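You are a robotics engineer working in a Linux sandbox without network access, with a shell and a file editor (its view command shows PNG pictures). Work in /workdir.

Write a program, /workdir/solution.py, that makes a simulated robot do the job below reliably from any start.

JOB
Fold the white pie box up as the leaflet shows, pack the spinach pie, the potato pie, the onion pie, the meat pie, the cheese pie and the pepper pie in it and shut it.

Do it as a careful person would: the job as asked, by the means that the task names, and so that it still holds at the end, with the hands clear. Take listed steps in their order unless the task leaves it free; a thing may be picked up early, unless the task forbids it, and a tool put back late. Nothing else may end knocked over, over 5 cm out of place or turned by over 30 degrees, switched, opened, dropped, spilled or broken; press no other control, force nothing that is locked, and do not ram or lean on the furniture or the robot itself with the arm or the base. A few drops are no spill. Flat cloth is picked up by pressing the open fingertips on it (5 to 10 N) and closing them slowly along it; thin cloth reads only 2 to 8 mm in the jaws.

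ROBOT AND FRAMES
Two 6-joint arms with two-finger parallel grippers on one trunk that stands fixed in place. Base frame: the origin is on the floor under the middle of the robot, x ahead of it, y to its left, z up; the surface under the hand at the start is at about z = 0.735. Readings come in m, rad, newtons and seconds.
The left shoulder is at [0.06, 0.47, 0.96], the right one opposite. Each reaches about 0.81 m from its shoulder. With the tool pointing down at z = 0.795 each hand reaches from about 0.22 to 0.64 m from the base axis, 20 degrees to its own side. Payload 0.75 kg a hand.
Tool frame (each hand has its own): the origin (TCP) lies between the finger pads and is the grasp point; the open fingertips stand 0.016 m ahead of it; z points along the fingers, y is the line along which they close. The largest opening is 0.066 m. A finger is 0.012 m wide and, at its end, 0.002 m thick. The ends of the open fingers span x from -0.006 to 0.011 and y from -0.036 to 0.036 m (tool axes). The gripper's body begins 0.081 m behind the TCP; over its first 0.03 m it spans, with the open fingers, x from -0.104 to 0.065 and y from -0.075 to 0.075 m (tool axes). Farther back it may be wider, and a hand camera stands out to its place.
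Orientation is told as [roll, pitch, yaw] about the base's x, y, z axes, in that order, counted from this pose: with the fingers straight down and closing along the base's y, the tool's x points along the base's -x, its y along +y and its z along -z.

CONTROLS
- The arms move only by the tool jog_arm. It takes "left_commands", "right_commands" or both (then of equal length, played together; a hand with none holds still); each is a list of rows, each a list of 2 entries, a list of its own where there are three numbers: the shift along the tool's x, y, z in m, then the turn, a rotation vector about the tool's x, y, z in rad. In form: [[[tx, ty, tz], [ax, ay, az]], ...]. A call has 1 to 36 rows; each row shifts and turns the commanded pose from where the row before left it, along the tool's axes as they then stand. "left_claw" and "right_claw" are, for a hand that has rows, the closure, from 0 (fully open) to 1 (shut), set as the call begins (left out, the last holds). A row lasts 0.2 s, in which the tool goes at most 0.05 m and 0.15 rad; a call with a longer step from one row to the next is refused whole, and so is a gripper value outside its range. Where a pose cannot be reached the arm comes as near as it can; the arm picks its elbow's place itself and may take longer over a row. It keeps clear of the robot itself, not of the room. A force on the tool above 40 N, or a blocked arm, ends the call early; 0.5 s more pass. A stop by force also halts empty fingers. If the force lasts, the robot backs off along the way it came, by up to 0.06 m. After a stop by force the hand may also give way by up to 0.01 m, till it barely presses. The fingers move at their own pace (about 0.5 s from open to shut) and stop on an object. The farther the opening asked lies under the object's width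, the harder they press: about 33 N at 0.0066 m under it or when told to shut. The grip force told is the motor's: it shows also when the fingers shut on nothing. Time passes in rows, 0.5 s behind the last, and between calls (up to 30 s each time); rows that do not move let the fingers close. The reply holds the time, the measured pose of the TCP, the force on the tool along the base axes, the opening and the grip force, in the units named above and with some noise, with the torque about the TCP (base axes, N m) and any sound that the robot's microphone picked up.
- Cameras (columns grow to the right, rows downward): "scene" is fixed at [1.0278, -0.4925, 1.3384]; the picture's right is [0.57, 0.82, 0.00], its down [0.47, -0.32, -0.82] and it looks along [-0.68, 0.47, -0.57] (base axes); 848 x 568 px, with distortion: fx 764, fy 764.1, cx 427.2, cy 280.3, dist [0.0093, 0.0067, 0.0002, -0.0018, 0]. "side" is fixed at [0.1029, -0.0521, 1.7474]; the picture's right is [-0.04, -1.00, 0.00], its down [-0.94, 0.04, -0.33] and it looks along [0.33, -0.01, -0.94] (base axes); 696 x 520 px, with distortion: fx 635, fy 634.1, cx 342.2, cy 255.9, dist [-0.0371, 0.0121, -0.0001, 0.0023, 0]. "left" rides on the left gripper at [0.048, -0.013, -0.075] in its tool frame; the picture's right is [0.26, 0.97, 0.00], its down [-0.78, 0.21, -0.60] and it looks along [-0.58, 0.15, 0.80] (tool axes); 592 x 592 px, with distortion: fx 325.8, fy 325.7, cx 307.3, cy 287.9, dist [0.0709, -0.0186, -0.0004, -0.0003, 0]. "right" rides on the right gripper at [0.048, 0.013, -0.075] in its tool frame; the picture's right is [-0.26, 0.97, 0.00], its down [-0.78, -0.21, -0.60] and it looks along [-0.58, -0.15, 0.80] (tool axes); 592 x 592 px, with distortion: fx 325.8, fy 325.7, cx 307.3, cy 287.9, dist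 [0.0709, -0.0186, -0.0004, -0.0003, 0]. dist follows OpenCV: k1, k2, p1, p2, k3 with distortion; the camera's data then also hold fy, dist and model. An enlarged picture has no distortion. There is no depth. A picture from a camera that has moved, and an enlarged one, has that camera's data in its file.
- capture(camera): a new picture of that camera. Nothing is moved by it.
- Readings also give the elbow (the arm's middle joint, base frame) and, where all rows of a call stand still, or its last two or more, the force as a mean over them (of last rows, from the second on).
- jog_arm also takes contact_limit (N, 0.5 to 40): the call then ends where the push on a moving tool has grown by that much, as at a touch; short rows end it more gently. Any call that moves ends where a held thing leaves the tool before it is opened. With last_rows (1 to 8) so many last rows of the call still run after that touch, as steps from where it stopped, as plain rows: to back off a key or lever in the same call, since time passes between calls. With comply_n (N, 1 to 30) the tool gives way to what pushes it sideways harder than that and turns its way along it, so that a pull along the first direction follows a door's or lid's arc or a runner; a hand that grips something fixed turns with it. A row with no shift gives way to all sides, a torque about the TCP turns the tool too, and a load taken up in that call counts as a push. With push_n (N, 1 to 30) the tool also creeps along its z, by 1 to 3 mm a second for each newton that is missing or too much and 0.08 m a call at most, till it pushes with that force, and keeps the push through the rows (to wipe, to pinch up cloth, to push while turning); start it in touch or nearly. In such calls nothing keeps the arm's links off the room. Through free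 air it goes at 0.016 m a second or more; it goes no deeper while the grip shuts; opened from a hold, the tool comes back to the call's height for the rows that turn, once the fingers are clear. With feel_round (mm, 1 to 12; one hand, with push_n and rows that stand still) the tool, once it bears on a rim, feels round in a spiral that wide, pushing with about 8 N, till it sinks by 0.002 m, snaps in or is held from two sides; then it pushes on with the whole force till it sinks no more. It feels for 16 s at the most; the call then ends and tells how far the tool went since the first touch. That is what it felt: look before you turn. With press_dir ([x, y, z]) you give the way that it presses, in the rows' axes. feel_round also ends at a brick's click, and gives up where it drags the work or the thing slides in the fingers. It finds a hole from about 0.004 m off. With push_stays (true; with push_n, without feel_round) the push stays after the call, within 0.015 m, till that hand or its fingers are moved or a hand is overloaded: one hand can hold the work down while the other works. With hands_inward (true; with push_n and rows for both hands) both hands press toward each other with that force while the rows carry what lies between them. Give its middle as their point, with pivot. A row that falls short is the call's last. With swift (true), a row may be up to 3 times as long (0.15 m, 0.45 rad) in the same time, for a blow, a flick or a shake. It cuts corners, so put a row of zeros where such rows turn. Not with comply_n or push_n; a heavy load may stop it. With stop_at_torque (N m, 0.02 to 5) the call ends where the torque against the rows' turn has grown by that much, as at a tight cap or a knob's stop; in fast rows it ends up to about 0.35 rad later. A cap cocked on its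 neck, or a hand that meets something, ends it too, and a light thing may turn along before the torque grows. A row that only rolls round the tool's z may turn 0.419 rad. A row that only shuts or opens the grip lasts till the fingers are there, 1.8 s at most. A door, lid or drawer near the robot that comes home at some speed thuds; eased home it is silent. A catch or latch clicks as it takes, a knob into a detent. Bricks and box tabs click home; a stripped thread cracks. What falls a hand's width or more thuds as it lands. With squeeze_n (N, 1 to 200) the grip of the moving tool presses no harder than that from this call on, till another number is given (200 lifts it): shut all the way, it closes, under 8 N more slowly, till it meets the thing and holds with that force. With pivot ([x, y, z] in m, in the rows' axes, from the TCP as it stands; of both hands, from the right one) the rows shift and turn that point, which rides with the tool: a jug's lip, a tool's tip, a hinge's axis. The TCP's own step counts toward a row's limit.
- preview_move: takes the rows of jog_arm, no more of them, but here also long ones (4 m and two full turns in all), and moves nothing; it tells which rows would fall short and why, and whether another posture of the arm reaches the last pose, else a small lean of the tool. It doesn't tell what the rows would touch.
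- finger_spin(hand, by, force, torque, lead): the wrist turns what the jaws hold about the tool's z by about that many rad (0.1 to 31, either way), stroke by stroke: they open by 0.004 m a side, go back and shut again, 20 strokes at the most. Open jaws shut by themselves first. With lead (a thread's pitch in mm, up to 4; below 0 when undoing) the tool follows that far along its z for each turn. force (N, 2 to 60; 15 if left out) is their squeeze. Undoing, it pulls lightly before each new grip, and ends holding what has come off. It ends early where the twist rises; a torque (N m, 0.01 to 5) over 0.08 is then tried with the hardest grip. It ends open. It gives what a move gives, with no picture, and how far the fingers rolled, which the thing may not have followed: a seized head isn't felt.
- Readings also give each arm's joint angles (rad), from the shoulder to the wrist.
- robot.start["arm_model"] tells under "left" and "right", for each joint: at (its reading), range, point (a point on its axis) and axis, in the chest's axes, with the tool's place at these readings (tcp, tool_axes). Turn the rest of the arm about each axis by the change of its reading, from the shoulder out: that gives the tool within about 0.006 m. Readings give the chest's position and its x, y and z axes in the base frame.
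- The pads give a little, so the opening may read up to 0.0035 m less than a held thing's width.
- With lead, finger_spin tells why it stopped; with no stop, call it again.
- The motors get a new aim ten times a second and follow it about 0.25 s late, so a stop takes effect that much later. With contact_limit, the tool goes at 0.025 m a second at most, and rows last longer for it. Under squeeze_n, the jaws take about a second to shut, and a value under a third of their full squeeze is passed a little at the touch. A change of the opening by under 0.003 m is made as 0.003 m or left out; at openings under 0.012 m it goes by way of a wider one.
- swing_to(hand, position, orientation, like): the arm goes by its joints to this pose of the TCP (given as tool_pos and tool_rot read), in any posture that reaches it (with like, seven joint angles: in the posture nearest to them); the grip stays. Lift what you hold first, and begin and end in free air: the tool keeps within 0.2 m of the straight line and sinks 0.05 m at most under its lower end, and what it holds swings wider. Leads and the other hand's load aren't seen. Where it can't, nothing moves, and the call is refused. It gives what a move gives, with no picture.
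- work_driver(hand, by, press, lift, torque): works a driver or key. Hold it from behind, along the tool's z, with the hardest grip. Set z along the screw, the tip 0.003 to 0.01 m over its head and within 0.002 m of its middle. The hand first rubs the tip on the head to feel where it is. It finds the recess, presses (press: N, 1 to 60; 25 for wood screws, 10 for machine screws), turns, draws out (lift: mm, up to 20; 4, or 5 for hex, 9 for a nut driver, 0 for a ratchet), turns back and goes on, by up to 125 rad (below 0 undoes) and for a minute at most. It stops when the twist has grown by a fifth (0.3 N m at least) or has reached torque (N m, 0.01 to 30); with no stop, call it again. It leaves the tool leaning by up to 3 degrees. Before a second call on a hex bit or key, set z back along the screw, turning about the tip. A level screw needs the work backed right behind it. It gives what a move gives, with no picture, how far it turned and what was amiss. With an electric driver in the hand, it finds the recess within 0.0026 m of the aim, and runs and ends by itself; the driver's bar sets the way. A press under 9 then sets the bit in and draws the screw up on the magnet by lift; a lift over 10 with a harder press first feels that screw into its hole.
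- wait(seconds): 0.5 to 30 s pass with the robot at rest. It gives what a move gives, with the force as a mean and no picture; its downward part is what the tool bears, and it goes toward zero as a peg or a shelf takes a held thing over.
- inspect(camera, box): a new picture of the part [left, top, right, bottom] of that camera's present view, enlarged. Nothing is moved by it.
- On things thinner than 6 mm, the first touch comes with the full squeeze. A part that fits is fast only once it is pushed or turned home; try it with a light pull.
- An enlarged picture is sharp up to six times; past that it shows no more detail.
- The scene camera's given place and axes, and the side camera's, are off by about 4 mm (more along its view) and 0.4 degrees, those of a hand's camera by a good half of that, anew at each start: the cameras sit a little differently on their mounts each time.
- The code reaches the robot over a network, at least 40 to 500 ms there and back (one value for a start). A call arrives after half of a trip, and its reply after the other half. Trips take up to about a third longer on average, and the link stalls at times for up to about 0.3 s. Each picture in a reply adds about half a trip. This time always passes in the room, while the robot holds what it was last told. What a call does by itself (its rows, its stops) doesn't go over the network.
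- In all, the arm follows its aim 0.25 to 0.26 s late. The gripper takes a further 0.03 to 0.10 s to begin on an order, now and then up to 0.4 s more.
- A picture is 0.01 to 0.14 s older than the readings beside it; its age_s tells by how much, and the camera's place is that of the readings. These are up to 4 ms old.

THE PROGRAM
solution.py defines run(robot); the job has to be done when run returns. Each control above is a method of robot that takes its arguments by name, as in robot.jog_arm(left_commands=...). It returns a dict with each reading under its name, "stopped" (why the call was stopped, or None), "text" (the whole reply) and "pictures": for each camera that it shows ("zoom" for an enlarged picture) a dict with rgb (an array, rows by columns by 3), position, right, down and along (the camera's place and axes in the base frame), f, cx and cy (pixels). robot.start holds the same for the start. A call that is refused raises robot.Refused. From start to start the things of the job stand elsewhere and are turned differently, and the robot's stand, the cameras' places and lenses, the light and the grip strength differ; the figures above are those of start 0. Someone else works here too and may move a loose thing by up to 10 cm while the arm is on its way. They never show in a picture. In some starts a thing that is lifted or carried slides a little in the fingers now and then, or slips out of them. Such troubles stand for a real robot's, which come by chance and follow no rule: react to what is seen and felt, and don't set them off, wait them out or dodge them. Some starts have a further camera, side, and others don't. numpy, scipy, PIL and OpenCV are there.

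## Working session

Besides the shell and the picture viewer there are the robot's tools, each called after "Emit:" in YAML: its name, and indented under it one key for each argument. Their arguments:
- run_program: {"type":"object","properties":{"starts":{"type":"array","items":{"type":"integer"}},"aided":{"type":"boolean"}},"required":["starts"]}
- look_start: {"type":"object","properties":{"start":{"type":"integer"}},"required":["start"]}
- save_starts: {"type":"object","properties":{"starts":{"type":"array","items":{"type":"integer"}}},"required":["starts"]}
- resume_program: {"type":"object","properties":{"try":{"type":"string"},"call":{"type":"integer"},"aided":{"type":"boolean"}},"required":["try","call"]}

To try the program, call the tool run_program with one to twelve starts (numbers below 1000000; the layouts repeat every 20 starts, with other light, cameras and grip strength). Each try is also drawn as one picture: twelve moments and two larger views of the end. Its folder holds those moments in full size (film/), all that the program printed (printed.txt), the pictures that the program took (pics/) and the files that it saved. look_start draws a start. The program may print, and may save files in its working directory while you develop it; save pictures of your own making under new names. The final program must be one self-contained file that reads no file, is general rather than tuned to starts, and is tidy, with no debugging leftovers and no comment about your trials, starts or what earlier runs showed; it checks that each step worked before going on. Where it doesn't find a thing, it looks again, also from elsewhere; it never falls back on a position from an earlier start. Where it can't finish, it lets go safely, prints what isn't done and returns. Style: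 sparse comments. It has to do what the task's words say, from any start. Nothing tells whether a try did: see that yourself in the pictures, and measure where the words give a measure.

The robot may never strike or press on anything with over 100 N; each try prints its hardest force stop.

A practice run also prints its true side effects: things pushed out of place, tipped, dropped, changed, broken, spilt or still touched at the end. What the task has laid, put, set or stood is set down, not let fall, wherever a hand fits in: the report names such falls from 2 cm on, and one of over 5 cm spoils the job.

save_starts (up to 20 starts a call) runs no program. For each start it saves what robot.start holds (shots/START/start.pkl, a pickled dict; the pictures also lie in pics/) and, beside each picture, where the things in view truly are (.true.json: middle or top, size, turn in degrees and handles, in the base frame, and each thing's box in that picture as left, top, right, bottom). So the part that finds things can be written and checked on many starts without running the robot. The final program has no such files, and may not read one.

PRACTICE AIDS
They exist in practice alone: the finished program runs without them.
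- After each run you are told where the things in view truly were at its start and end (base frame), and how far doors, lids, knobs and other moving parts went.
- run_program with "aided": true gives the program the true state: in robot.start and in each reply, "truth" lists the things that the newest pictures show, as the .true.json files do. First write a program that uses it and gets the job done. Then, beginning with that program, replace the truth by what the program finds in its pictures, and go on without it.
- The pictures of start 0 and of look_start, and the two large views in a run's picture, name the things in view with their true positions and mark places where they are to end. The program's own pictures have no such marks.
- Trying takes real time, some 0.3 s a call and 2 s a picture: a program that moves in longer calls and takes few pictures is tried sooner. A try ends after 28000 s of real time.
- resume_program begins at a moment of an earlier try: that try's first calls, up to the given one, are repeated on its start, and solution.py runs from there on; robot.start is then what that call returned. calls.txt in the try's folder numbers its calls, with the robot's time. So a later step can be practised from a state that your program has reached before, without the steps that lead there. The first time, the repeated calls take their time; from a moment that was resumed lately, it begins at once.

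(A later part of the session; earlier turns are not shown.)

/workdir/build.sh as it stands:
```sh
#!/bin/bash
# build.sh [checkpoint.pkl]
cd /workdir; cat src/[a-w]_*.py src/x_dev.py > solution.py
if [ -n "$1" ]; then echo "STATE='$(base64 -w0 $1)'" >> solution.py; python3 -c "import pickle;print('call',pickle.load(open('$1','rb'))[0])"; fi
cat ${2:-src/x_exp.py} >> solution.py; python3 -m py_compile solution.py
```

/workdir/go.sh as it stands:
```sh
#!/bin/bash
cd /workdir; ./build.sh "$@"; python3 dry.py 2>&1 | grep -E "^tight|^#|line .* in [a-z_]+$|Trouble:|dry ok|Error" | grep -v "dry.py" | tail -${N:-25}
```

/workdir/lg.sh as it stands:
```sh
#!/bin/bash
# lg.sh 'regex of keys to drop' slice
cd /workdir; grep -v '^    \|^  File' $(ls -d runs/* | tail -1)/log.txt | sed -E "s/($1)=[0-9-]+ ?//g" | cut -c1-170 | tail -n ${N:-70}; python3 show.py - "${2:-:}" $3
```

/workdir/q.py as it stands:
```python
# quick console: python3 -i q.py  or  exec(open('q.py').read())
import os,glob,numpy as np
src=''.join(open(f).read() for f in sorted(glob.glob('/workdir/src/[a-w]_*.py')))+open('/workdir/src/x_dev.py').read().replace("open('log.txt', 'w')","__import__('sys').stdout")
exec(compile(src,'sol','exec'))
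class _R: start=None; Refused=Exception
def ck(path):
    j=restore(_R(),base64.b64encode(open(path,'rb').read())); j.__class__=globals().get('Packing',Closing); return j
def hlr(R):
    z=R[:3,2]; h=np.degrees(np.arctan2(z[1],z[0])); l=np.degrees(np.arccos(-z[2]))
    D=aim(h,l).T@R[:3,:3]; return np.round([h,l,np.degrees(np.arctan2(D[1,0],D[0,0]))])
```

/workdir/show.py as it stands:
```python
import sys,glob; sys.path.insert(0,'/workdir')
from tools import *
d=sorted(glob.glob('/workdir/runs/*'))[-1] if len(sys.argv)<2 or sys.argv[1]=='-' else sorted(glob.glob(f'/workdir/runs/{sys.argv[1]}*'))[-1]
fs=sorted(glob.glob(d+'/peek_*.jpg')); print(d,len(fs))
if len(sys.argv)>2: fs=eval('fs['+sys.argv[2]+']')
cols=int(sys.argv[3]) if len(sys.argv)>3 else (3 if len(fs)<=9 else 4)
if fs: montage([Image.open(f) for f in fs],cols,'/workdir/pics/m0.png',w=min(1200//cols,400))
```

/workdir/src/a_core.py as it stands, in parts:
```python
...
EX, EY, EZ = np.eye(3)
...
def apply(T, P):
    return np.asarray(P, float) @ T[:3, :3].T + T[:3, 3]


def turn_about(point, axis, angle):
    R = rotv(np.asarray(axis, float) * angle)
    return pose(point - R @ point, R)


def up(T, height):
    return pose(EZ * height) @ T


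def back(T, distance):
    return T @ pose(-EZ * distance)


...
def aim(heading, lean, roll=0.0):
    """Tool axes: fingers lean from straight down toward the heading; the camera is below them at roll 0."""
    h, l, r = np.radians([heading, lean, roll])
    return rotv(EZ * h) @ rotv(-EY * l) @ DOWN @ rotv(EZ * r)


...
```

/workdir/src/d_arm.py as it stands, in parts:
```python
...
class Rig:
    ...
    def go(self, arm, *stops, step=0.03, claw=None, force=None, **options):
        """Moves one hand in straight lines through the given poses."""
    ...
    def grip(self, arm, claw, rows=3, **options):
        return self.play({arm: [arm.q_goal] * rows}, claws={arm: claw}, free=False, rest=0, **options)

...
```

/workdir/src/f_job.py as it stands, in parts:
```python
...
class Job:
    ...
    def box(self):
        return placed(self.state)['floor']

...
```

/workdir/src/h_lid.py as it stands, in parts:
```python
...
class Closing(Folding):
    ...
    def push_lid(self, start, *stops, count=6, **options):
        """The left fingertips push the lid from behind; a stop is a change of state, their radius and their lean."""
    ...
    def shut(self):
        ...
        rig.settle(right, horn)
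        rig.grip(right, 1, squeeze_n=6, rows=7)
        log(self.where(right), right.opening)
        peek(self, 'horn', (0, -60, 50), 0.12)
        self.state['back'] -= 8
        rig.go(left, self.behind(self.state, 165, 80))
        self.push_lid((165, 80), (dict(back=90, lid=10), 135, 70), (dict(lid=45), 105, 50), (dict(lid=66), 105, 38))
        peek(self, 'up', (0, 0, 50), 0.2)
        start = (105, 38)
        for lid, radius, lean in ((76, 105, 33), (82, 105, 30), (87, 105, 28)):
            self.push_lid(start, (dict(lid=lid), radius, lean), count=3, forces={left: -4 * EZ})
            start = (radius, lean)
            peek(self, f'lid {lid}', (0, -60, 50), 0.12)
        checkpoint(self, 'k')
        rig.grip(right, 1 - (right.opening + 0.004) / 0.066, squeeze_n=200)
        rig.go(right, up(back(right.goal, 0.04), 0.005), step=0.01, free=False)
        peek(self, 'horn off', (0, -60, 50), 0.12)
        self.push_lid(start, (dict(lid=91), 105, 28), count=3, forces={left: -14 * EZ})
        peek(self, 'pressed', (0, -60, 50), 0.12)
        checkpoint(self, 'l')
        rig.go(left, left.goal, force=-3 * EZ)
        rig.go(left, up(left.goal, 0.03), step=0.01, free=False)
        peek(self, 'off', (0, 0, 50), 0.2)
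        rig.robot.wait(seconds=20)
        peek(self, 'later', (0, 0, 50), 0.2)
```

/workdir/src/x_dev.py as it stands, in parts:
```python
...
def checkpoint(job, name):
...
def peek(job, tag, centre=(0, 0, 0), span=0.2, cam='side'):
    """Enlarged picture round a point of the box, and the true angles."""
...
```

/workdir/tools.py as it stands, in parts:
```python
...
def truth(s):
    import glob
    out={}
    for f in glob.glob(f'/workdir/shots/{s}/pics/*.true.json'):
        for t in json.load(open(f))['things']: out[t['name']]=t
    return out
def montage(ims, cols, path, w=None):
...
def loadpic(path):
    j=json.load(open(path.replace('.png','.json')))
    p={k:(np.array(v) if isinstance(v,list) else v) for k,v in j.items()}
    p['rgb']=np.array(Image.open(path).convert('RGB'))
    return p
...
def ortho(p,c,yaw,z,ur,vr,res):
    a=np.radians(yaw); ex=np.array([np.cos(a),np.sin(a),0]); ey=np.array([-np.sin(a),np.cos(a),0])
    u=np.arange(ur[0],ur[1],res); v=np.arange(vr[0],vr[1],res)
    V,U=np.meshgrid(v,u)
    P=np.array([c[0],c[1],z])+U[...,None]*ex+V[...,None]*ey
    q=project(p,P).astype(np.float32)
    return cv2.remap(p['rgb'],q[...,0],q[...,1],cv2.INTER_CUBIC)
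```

View /workdir/pics/m0.png

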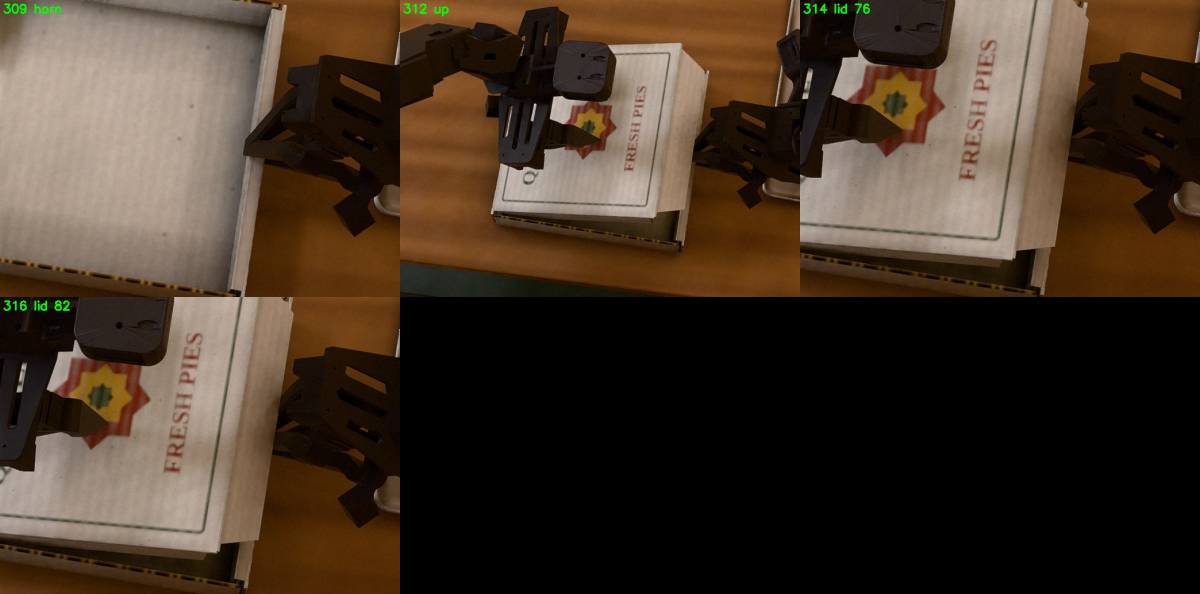

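```bash
cd /workdir; python3 - <<'E'
s=open('src/h_lid.py').read()
a=s.index("        start = (105, 38)"); b=s.index("        self.push_lid(start, (dict(lid=91)")
s=s[:a]+'''        start = (105, 38)

        def rocked(lean):
            return turn_about(apply(self.box, [0, -0.092, 0.040]), self.box[:3, 0], np.radians(lean - 45)) @ horn
        rig.go(right, rocked(33), rocked(20), step=0.008, free=False)
        peek(self, f'rocked {right.opening}', (0, -60, 50), 0.12)
        for lid, radius, lean in ((76, 105, 35), (82, 105, 33)):
            self.push_lid(start, (dict(lid=lid), radius, lean), count=3, forces={left: -4 * EZ})
            start = (radius, lean)
            peek(self, f'lid {lid}', (0, -60, 50), 0.12)
        rig.go(right, rocked(33), rocked(45), step=0.008, free=False)
        self.push_lid(start, (dict(lid=87), 105, 30), count=3, forces={left: -4 * EZ})
        start = (105, 30)
        peek(self, f'lid 87', (0, -60, 50), 0.12)
        checkpoint(self, 'k')
        rig.grip(right, 1 - (right.opening + 0.004) / 0.066, squeeze_n=200)
        rig.go(right, up(back(right.goal, 0.04), 0.005), step=0.01, free=False)
        peek(self, 'horn off', (0, -60, 50), 0.12)
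'''+s[b:]
open('src/h_lid.py','w').write(s)
E
./go.sh runs/078_start13/ck_j.pkl | grep -v "rtray': 1[0-9]"; python3 - <<'E'
exec(open('/workdir/q.py').read())
print(hlr(turn_about(np.zeros(3),EX,np.radians(20-45))[:3,:3]@aim(90,45,90)))
E
```

```text
call 305
tight shut:1064 experiment:1308 {'rtray': 4}
dry ok 15 calls 105 rows
[90. 20. 90.]
```

Emit:
resume_program:
  try: "078_start13"
  call: 305
  aided: true

```text
start 13: the program ran to its end; ended at 615 s after 26 calls; force stops 0; side effects: none; picture: runs/080_start13/film.png
truly, at the start (base frame, m): white pie box middle [0.437, 0.024, 0.736], turned -1.0 degrees; spinach pie middle [0.407, -0.229, 0.75], turned -99.0 degrees; white pie box inside top [0.437, 0.026, 0.738], turned -1.0 degrees; potato pie middle [0.487, -0.234, 0.75], turned -90.0 degrees; onion pie middle [0.567, -0.239, 0.75], turned -81.0 degrees; meat pie middle [0.406, -0.31, 0.75], turned -99.0 degrees; cheese pie middle [0.486, -0.314, 0.75], turned -90.0 degrees; pepper pie middle [0.566, -0.319, 0.75], turned -81.0 degrees; pierced wind cover middle [0.432, -0.455, 0.77], turned -90.0 degrees; baking tray middle [0.488, -0.274, 0.739], turned -93.0 degrees; bowl grommet middle [0.337, -0.45, 0.755], turned -90.0 degrees; brass shaft sleeve middle [0.332, -0.53, 0.775], turned -90.0 degrees; clay pipe bowl middle [0.412, -0.555, 0.772], turned -90.0 degrees; white pie box inner wall middle [0.433, -0.143, 0.736], turned to 0.0 degrees (shut 90.0, open 0.0); white pie box left side middle [0.323, 0.027, 0.736], turned to 0.0 degrees (shut 90.0, open 0.0); white pie box wall top middle [0.433, -0.119, 0.736], turned to 0.0 degrees (shut 90.0, open 0.0)
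truly, at the end (base frame, m): white pie box middle [0.386, -0.013, 0.736], turned -1.0 degrees; spinach pie middle [0.407, -0.229, 0.75], turned -99.0 degrees; white pie box inside top [0.386, -0.011, 0.738], turned -1.0 degrees; potato pie middle [0.487, -0.234, 0.75], turned -90.0 degrees; onion pie middle [0.567, -0.239, 0.75], turned -81.0 degrees; meat pie middle [0.406, -0.31, 0.75], turned -99.0 degrees; cheese pie middle [0.486, -0.314, 0.75], turned -90.0 degrees; pepper pie middle [0.566, -0.319, 0.75], turned -81.0 degrees; white pie box wall top middle [0.385, -0.107, 0.78], turned to 79.3 degrees (shut 90.0, open 0.0); white pie box lid middle [0.386, -0.008, 0.776], turned to 92.1 degrees (shut 90.0, open 0.0); white pie box front wall middle [0.385, -0.11, 0.758], turned to 89.4 degrees (shut 90.0, open 0.0); white pie box inner wall middle [0.385, -0.103, 0.76], turned to 99.5 degrees (shut 90.0, open 0.0); white pie box lid flap middle [0.385, -0.099, 0.756], turned to 88.2 degrees (shut 90.0, open 0.0); white pie box left front ear middle [0.32, -0.106, 0.758], turned to 89.5 degrees (shut 90.0, open 0.0); white pie box right lid wing middle [0.47, -0.012, 0.76], turned to 101.2 degrees (shut 90.0, open 0.0); white pie box right side middle [0.478, -0.015, 0.758], turned to 89.7 degrees (shut 90.0, open 0.0)
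truly, parts that move: white pie box inner wall turns from 90 (shut) to 0 (open) degrees: 0 at the start, 0 to 99.6 on the way, 99.5 at the end; white pie box left side turns from 90 (shut) to 0 (open) degrees: 0 at the start, 0 to 88.5 on the way, 88.5 at the end; white pie box wall top turns from 90 (shut) to 0 (open) degrees: 0 at the start, 0 to 79.4 on the way, 79.3 at the end; white pie box lid flap turns from 90 (shut) to 0 (open) degrees: 70.1 at the start, 70.1 to 98.9 on the way, 88.2 at the end; white pie box front wall turns from 90 (shut) to 0 (open) degrees: 89.4 at the start, 89.4 to 89.5 on the way, 89.4 at the end; white pie box right side turns from 90 (shut) to 0 (open) degrees: 88.6 at the start, 88.6 to 89.7 on the way, 89.7 at the end; white pie box lid turns from 90 (shut) to 0 (open) degrees: -0.5 at the start, -0.6 to 92.1 on the way, 92.1 at the end; white pie box right lid wing turns from 90 (shut) to 0 (open) degrees: 101.3 at the start, 101.2 to 101.3 on the way, 101.2 at the end
```

```bash
cd /workdir && ./lg.sh 'ear.|front|inner|top|heel.|side.' -8: 4
```

```text
[  0.3 -91.   36.4] 0.0171
@ 309 horn lip=70 wing-=95 x=387.0 y=-13.0 yaw=-2.1 z 1 tilt 0
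@ 312 up lip=70 lid=61 wing-=95 wing+=101 x=387.0 y=-12.0 yaw=-1.9 z 0 tilt 0
@ 314 rocked 0.0107 lip=84 lid=60 wing+=101 x=387.0 y=-15.0 yaw=-2.6 z 0 tilt 0
@ 316 lid 76 lip=98 lid=75 wing+=101 x=387.0 y=-15.0 yaw=-2.6 z 0 tilt 0
@ 318 lid 82 lip=99 lid=76 wing+=101 x=388.0 y=-15.0 yaw=-2.6 z 0 tilt 0
@ 321 lid 87 lip=96 lid=85 wing+=101 x=388.0 y=-13.0 yaw=-1.1 z 0 tilt 0
CHECKPOINT k 321
@ 324 horn off lip=90 lid=89 wing+=101 x=387.0 y=-13.0 yaw=-1.1 z 0 tilt 0
@ 326 pressed lip=89 lid=92 wing+=101 x=385.0 y=-11.0 yaw=-1.1 z 0 tilt 0
CHECKPOINT l 326
@ 329 off lip=88 lid=92 wing+=101 x=386.0 y=-13.0 yaw=-0.8 z 0 tilt 0
@ 331 later lip=88 lid=92 wing+=101 x=386.0 y=-13.0 yaw=-0.8 z 0 tilt 0
/workdir/runs/080_start13 10
```

View /workdir/pics/m0.png

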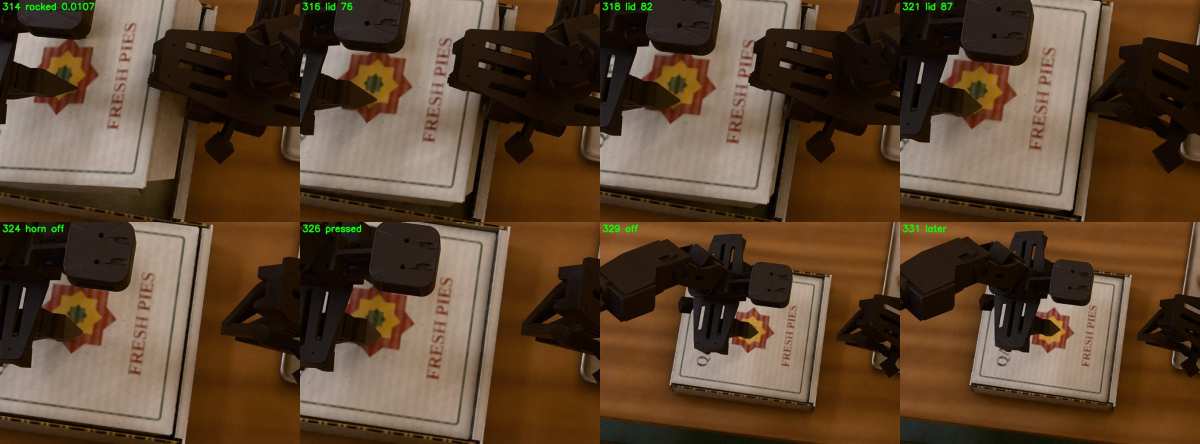

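```bash
cd /workdir; cp -r src /tmp/src_080; python3 - <<'E'
from tools import *
import glob
ims=[]
for s in range(20):
    t=truth(s); tr=t['baking tray']
    if s<20: print(s,np.round(tr['centre'][:2],2),tr['yaw'],[(k[:2],int(t[k]['centre'][0]*1000),int(t[k]['centre'][1]*1000),int(t[k]['yaw'])) for k in t if k.endswith(' pie')] if s<4 else [ (k[:2],int(t[k]['centre'][0]*1000),int(t[k]['centre'][1]*1000)) for k in ('onion pie','pepper pie') if k in t])
    p=loadpic(f'shots/{s}/pics/000_right.png')
    if s in (0,1,2,3,5,8,11,13,15,16,17,19): ims.append(ortho(p,tr['centre'],0,0.755,(-0.16,0.16),(-0.125,0.125),0.001))
print(t['onion pie'],t['baking tray'],t['meat pie'])
montage(ims,6,'pics/m1.png')
E
```

```text
0 [ 0.48 -0.27] -86.0 [('sp', 390, -237, -92), ('po', 469, -232, -83), ('on', 549, -227, -74), ('me', 398, -317, -92), ('ch', 478, -312, -83), ('pe', 558, -306, -74)]Traceback (most recent call last):
  File "<stdin>", line 5, in <module>
KeyError: 'baking tray'
```

View /workdir/pics/m1.png

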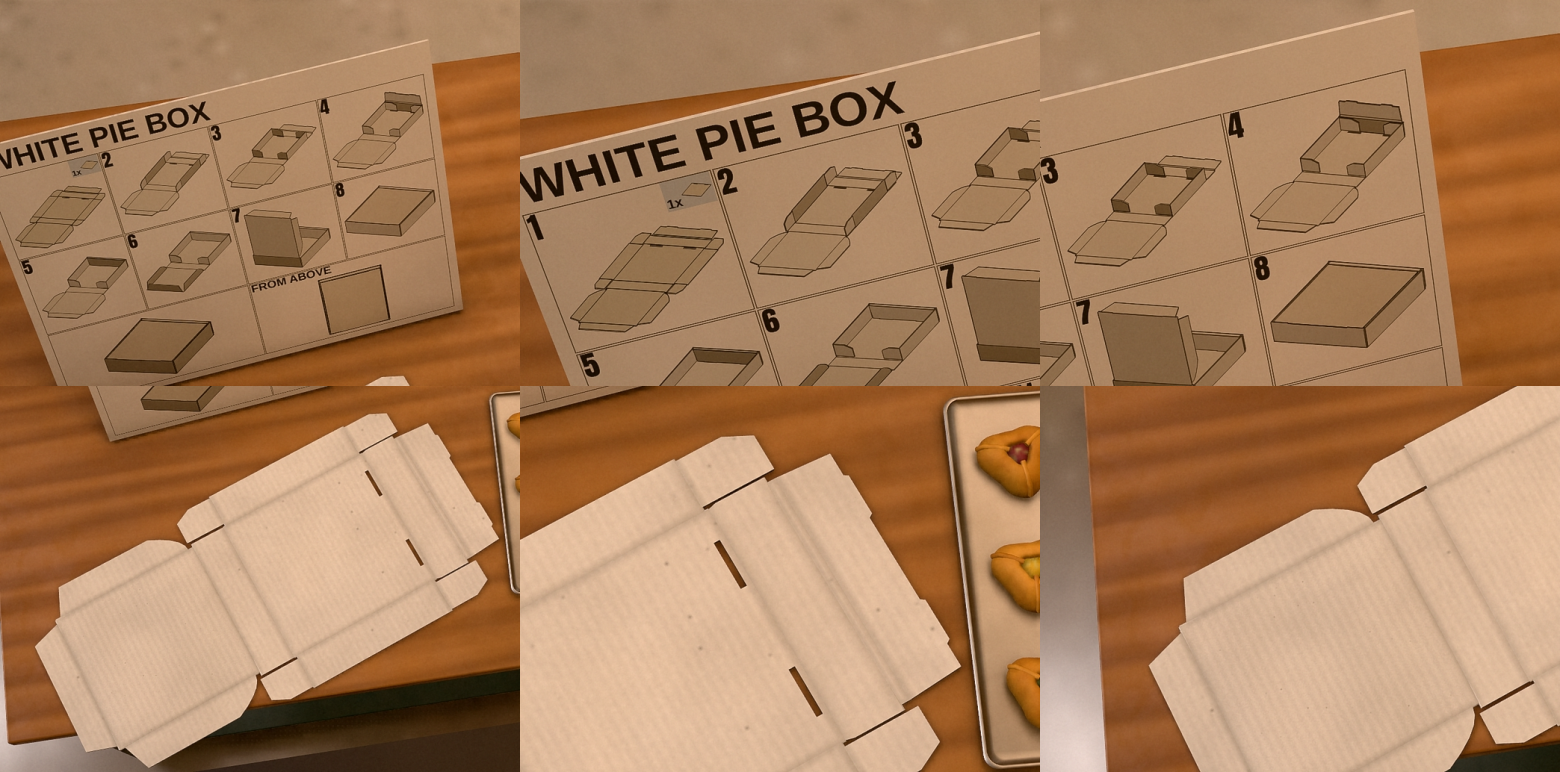

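```bash
cd /workdir && python3 - <<'E' && echo ok
from tools import *
import glob
ims=[]
for s in range(20):
    t=truth(s); P=[t[k]['centre'] for k in t if k.endswith(' pie')]
    c=np.mean(P,0)
    print(s,len(P),[(k[:2],int(t[k]['centre'][0]*1000),int(t[k]['centre'][1]*1000),int(t[k]['yaw'])) for k in ('spinach pie','onion pie','pepper pie') if k in t],[k for k in t if 'tray' in k])
    p=loadpic(f'shots/{s}/pics/000_right.png')
    if s in (0,1,2,3,5,8,11,13,15,16,17,19): ims.append(ortho(p,c,0,0.755,(-0.16,0.16),(-0.125,0.125),0.001))
print(t['onion pie'],t['meat pie'])
montage(ims,6,'pics/m1.png')
E
```

```text
0 6 [('sp', 390, -237, -92), ('on', 549, -227, -74), ('pe', 558, -306, -74)] ['baking tray']
1 6 [('sp', 378, -237, -109), ('on', 533, -275, -91), ('pe', 518, -353, -91)] []
2 6 [('sp', 378, -235, -100), ('on', 538, -247, -82), ('pe', 536, -327, -82)] ['baking tray']
3 6 [('sp', 469, -240, -82), ('on', 624, -201, -64), ('pe', 647, -277, -64)] []
4 6 [('sp', 372, -209, -109), ('on', 528, -246, -91), ('pe', 513, -324, -91)] ['baking tray']
5 6 [('sp', 272, -287, -95), ('on', 432, -285, -77), ('pe', 437, -365, -77)] []
6 6 [('sp', 329, -208, -93), ('on', 489, -201, -75), ('pe', 496, -280, -75)] []
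7 6 [('sp', 480, -206, -96), ('on', 640, -207, -78), ('pe', 644, -286, -78)] []
8 6 [('sp', 370, -204, -95), ('on', 530, -203, -77), ('pe', 534, -283, -77)] []
9 6 [('sp', 469, -222, -107), ('on', 626, -253, -89), ('pe', 614, -332, -89)] []
10 6 [('sp', 331, -232, -100), ('on', 491, -245, -82), ('pe', 488, -325, -82)] ['baking tray']
11 6 [('sp', 457, -249, -94), ('on', 617, -245, -76), ('pe', 623, -324, -76)] []
12 6 [('sp', 407, -245, -100), ('on', 566, -257, -82), ('pe', 564, -336, -82)] []
13 6 [('sp', 407, -229, -99), ('on', 567, -239, -81), ('pe', 566, -319, -81)] ['baking tray']
14 6 [('sp', 324, -207, -97), ('on', 484, -212, -79), ('pe', 485, -291, -79)] ['baking tray']
15 6 [('sp', 408, -245, -94), ('on', 568, -241, -76), ('pe', 574, -320, -76)] []
16 6 [('sp', 359, -248, -97), ('on', 519, -251, -79), ('pe', 521, -330, -79)] []
17 6 [('sp', 403, -239, -98), ('on', 563, -246, -80), ('pe', 563, -326, -80)] []
18 6 [('sp', 289, -256, -91), ('on', 448, -244, -73), ('pe', 458, -323, -73)] []
19 6 [('sp', 385, -241, -100), ('on', 544, -253, -82), ('pe', 542, -333, -82)] []
{'name': 'onion pie', 'centre': [0.544, -0.253, 0.75], 'size': [0.051, 0.049, 0.022], 'yaw': -82.0, 'tilt': 0, 'foot_top_z': [0.739, 0.761], 'box': [-1, 170, 20, 190]} {'name': 'meat pie', 'centre': [0.383, -0.322, 0.75], 'size': [0.044, 0.044, 0.022], 'yaw': -100.0, 'tilt': 0, 'foot_top_z': [0.739, 0.761]}
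ok
```

```bash
cd /workdir && ls && wc -l src/*.py && cat src/a_core.py src/b_box.py
```

```text
__pycache__
build.sh
clear.py
dry.py
go.sh
kin.py
lg.sh
pics
pnp.pkl
q.py
res.sh
runs
shots
show.py
solution.py
src
start0
t_blank.py
t_cal.py
t_fing.py
t_fr2.py
t_fr3.py
t_fric.py
t_n.py
t_pnp.py
t_q.py
t_tr.py
tools.py
tr.py
  107 src/a_core.py
  154 src/b_box.py
  115 src/c_see.py
  201 src/d_arm.py
   63 src/e_cal.py
  160 src/f_job.py
  159 src/g_fold.py
  139 src/h_lid.py
  204 src/x_dev.py
    5 src/x_exp.py
   40 src/x_exp1.py
   29 src/x_exp2.py
   14 src/x_exp3.py
   31 src/x_flaps1.py
   77 src/x_flaps2.py
   36 src/x_fork.py
   15 src/x_fric.py
 1549 total
import re
from itertools import product

import numpy as np
import cv2
from scipy.optimize import least_squares
from scipy.spatial.transform import Rotation as Rot

DOWN = np.diag([-1.0, 1.0, -1.0])
TIP = 0.016
EX, EY, EZ = np.eye(3)


def rotv(v):
    return cv2.Rodrigues(np.asarray(v, float))[0]


def logr(R):
    return Rot.from_matrix(R).as_rotvec()


def unit(v):
    v = np.asarray(v, float)
    return v / np.linalg.norm(v)


def pose(p, R=np.eye(3)):
    T = np.eye(4)
    T[:3, :3], T[:3, 3] = R, p
    return T


def inv(T):
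    return pose(-T[:3, :3].T @ T[:3, 3], T[:3, :3].T)


def apply(T, P):
    return np.asarray(P, float) @ T[:3, :3].T + T[:3, 3]


def turn_about(point, axis, angle):
    R = rotv(np.asarray(axis, float) * angle)
    return pose(point - R @ point, R)


def up(T, height):
    return pose(EZ * height) @ T


def back(T, distance):
    return T @ pose(-EZ * distance)


def blend(A, B, s):
    return pose(A[:3, 3] + s * (B[:3, 3] - A[:3, 3]), A[:3, :3] @ rotv(s * logr(A[:3, :3].T @ B[:3, :3])))


def line(A, B, step=0.03, turn=0.12):
    n = max(np.linalg.norm(B[:3, 3] - A[:3, 3]) / step, np.linalg.norm(logr(A[:3, :3].T @ B[:3, :3])) / turn)
    n = max(1, int(np.ceil(n - 1e-9)))
    return [blend(A, B, (i + 1) / n) for i in range(n)]


def aim(heading, lean, roll=0.0):
    """Tool axes: fingers lean from straight down toward the heading; the camera is below them at roll 0."""
    h, l, r = np.radians([heading, lean, roll])
    return rotv(EZ * h) @ rotv(-EY * l) @ DOWN @ rotv(EZ * r)


class Chain:
    """Kinematics of one arm from the robot's own description."""

    def __init__(self, model, chest):
        keep = [0, 1, 3, 4, 5, 6]
        self.keep = keep
        self.at = np.array(model['at'])[keep]
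        self.range = np.array(model['range'])[keep]
        self.point = np.array(model['point'])[keep] + chest
        self.axis = np.array([unit(model['axis'][i]) for i in keep])
        u, _, vt = np.linalg.svd(np.array(model['tool_axes']).T)
        self.home = pose(np.array(model['tcp']) + chest, u @ vt)

    def frames(self, q):
        T, pts, axes = np.eye(4), [], []
        for p, a, d in zip(self.point, self.axis, q - self.at):
            pts.append(apply(T, p))
            axes.append(T[:3, :3] @ a)
            T = T @ turn_about(p, a, d)
        return T @ self.home, np.array(pts), np.array(axes)

    def fk(self, q):
        return self.frames(q)[0]

    def jac(self, q):
        T, pts, axes = self.frames(q)
        return T, np.vstack([np.cross(axes, T[:3, 3] - pts).T, axes.T])

    def ik(self, goal, q):
        q = np.array(q, float)
        for _ in range(60):
            T, J = self.jac(q)
            e = np.r_[goal[:3, 3] - T[:3, 3], logr(goal[:3, :3] @ T[:3, :3].T)]
            if np.abs(e).max() < 1e-4:
                break
            d = J.T @ np.linalg.solve(J @ J.T + 1e-4 * np.eye(6), e)
            q = np.clip(q + d * min(1, 0.3 / np.abs(d).max()), *self.range.T)
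        return q, np.abs(e).max()


# The blank, in mm: u across it, v along it toward the lid; the origin is in the middle of the floor panel.
CARD, TABLE = 0.003, 0.735


def _mirror(points):
    return [(-u, v) for u, v in reversed(points)]


def _panels():
    def both(half):
        return half + _mirror(half)

    panels = {
        'floor': (None, None, both([(91.5, -96.5), (91.5, 96.5)])),
        'front': ('floor', ((0, -96.5), (-1, 0)), both([(92.7, -140.5), (92.7, -96.5)])),
        'top': ('front', ((0, -139.5), (-1, 0)), both([(88.4, -146.3), (88.8, -140.5)])),
        'inner': ('top', ((0, -146.3), (-1, 0)), both([(85.5, -188.5), (88.4, -146.3)])),
        'back': ('floor', ((0, 96.5), (1, 0)), both([(91.3, 96.5), (91.3, 139.7)])),
        'lid': ('back', ((0, 139.5), (1, 0)), both([(87.6, 139.7), (87.6, 322.2)])),
        'lip': ('lid', ((0, 321.5), (1, 0)), both([(81.5, 322.2), (70.3, 356.2)])),
    }
    for s in (1, -1):
        def side(points):
            return points if s > 0 else _mirror(points)
        panels['side', s] = ('floor', ((91.5 * s, 0), (0, -s)),
                             side([(91.5, -93.5), (134.4, -93.5), (134.4, 93.5), (91.5, 93.5)]))
        panels['ear', s] = (('side', s), ((0, -93.3), (-1, 0)),
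                            side([(94.8, -149.7), (122.4, -149.7), (132.3, -130.2), (132.3, -93.5), (94.8, -93.5)]))
        panels['heel', s] = (('side', s), ((0, 93.3), (1, 0)),
                             side([(94.8, 93.5), (132.3, 93.5), (132.3, 123.2), (122.2, 143), (94.8, 143)]))
        panels['wing', s] = ('lid', ((86.5 * s, 0), (0, -s)),
                             side([(87.6, 146), (96, 149), (104.5, 156), (113, 167.3), (121.6, 183), (121.6, 302),
                                   (87.6, 315)]))
    out = {}
    for name, (parent, hinge, outline) in panels.items():
        if hinge:
            hinge = (np.r_[hinge[0], 0] / 1000, np.r_[hinge[1], 0.0])
        out[name] = (parent, hinge, np.array(outline) / 1000)
    return out


PANELS = _panels()
SLOTS = [np.array([(a, -93), (a, -88.2), (b, -88.2), (b, -93)]) / 1000 for a, b in ((32.2, 68.5), (-68.5, -32.2))]
TABS = [np.array([(a, -188.5), (a + 1.5, -191.4), (b - 1.5, -191.4), (b, -188.5)]) / 1000
        for a, b in ((32.5, 68.5), (-68.5, -32.5))]


def panel_frames(angles):
    """Each panel's pose in the box frame for fold angles in degrees."""
    frames = {}
    for name, (parent, hinge, _) in PANELS.items():
        if parent is None:
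            frames[name] = np.eye(4)
        else:
            frames[name] = frames[parent] @ turn_about(*hinge, np.radians(angles.get(name, 0.0)))
    return frames


def _inside(outline, xy, margin=0.0):
    edge = np.roll(outline, -1, 0) - outline
    normal = np.c_[edge[:, 1], -edge[:, 0]] / np.linalg.norm(edge, axis=1)[:, None]
    return (xy @ normal.T - (outline * normal).sum(1) < margin).all(1)


def _free_edges(step=0.004):
    """Points along the cut edges of each panel, with their outward normals."""
    out = {}
    for name, (_, _, outline) in PANELS.items():
        loops = [outline] + (SLOTS if name == 'floor' else TABS if name == 'inner' else [])
        pts, normals = [], []
        for loop in loops:
            for a, b in zip(loop, np.roll(loop, -1, 0)):
                length = np.linalg.norm(b - a)
                n = int(round(length / step))
                for i in range(n):
                    pts.append(a + (b - a) * (i + 0.5) / n)
                    normals.append(np.array([b[1] - a[1], a[0] - b[0]]) / length)
        pts, normals = np.array(pts), np.array(normals)
        beyond = pts + 0.0004 * normals
        joined = np.any([_inside(p[2], beyond) for p in PANELS.values()] + [_inside(t, beyond) for t in TABS], 0)
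        joined &= ~np.any([_inside(s[::-1], beyond) for s in SLOTS], 0)
        out[name] = (pts, normals, ~joined)
    return out


EDGES = _free_edges()


class View:
    """One picture with its lens; T is the camera's pose as the robot gives it."""

    def __init__(self, picture):
        self.rgb = picture['rgb']
        axes = np.c_[picture['right'], picture['down'], picture['along']]
        u, _, vt = np.linalg.svd(axes)
        self.T = pose(picture['position'], u @ vt)
        self.f = np.array([picture['f'], picture.get('fy', picture['f'])])
        self.c = np.array([picture['cx'], picture['cy']])
        dist = picture.get('dist')
        self.dist = np.zeros(5) if dist is None else np.asarray(dist, float)
        self.size = np.array(self.rgb.shape[1::-1])

    def pixels(self, P):
        """Pixels of points given in the camera's frame."""
        z = np.maximum(P[..., 2], 1e-3)
        x, y = np.clip(P[..., 0] / z, -1.3, 1.3), np.clip(P[..., 1] / z, -1.3, 1.3)
        k1, k2, p1, p2, k3 = self.dist
        r2 = x * x + y * y
        g = 1 + r2 * (k1 + r2 * (k2 + r2 * k3))
        xd = x * g + 2 * p1 * x * y + p2 * (r2 + 2 * x * x)
        yd = y * g + p1 * (r2 + 2 * y * y) + 2 * p2 * x * y
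        return np.stack([xd, yd], -1) * self.f + self.c

    def rays(self, px):
        K = np.array([[self.f[0], 0, self.c[0]], [0, self.f[1], self.c[1]], [0, 0, 1]])
        xy = cv2.undistortPoints(np.asarray(px, float).reshape(-1, 1, 2), K, self.dist).reshape(-1, 2)
        return np.c_[xy, np.ones(len(xy))]

    def within(self, px, margin=2):
        return ((px >= margin) & (px <= self.size - 1 - margin)).all(-1)


def sample(image, px):
    px = px.astype(np.float32)
    flat = px.reshape(-1, px.shape[-2], 2)
    out = cv2.remap(image, flat[..., 0], flat[..., 1], cv2.INTER_LINEAR, borderMode=cv2.BORDER_REPLICATE)
    return out.reshape(px.shape[:-1] + image.shape[2:])


CORNERS = {name: np.array([[u, v, z] for u, v in outline for z in (-CARD / 2, CARD / 2)])
           for name, (_, _, outline) in PANELS.items()}


def placed(state):
    """Each panel's pose in the room, the box resting on the table.

    A state holds x and y in m and, in degrees, yaw, roll (far side up), pitch (front up) and the folds."""
    yaw, roll, pitch = np.radians([state.get(key, 0.0) for key in ('yaw', 'roll', 'pitch')])
    T = pose([state['x'], state['y'], 0], rotv(EZ * yaw) @ rotv(-EY * roll) @ rotv(-EX * pitch))
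    frames = {name: T @ F for name, F in panel_frames(state).items()}
    lowest = min(apply(F, CORNERS[name])[:, 2].min() for name, F in frames.items())
    return {name: pose(EZ * (TABLE - lowest + state.get('rise', 0.0))) @ F for name, F in frames.items()}


def between(a, b, s):
    return {**a, **{key: a.get(key, 0.0) + s * (value - a.get(key, 0.0)) for key, value in b.items()}}


def crease(name, along=0.0):
    """A frame on a panel's crease, in the panel's own: x runs to its free edge, z out of its inner face."""
    point, axis = PANELS[name][1]
    return pose(point + np.abs(axis) * along / 1000, np.c_[np.cross(-axis, EZ), -axis, EZ])
```

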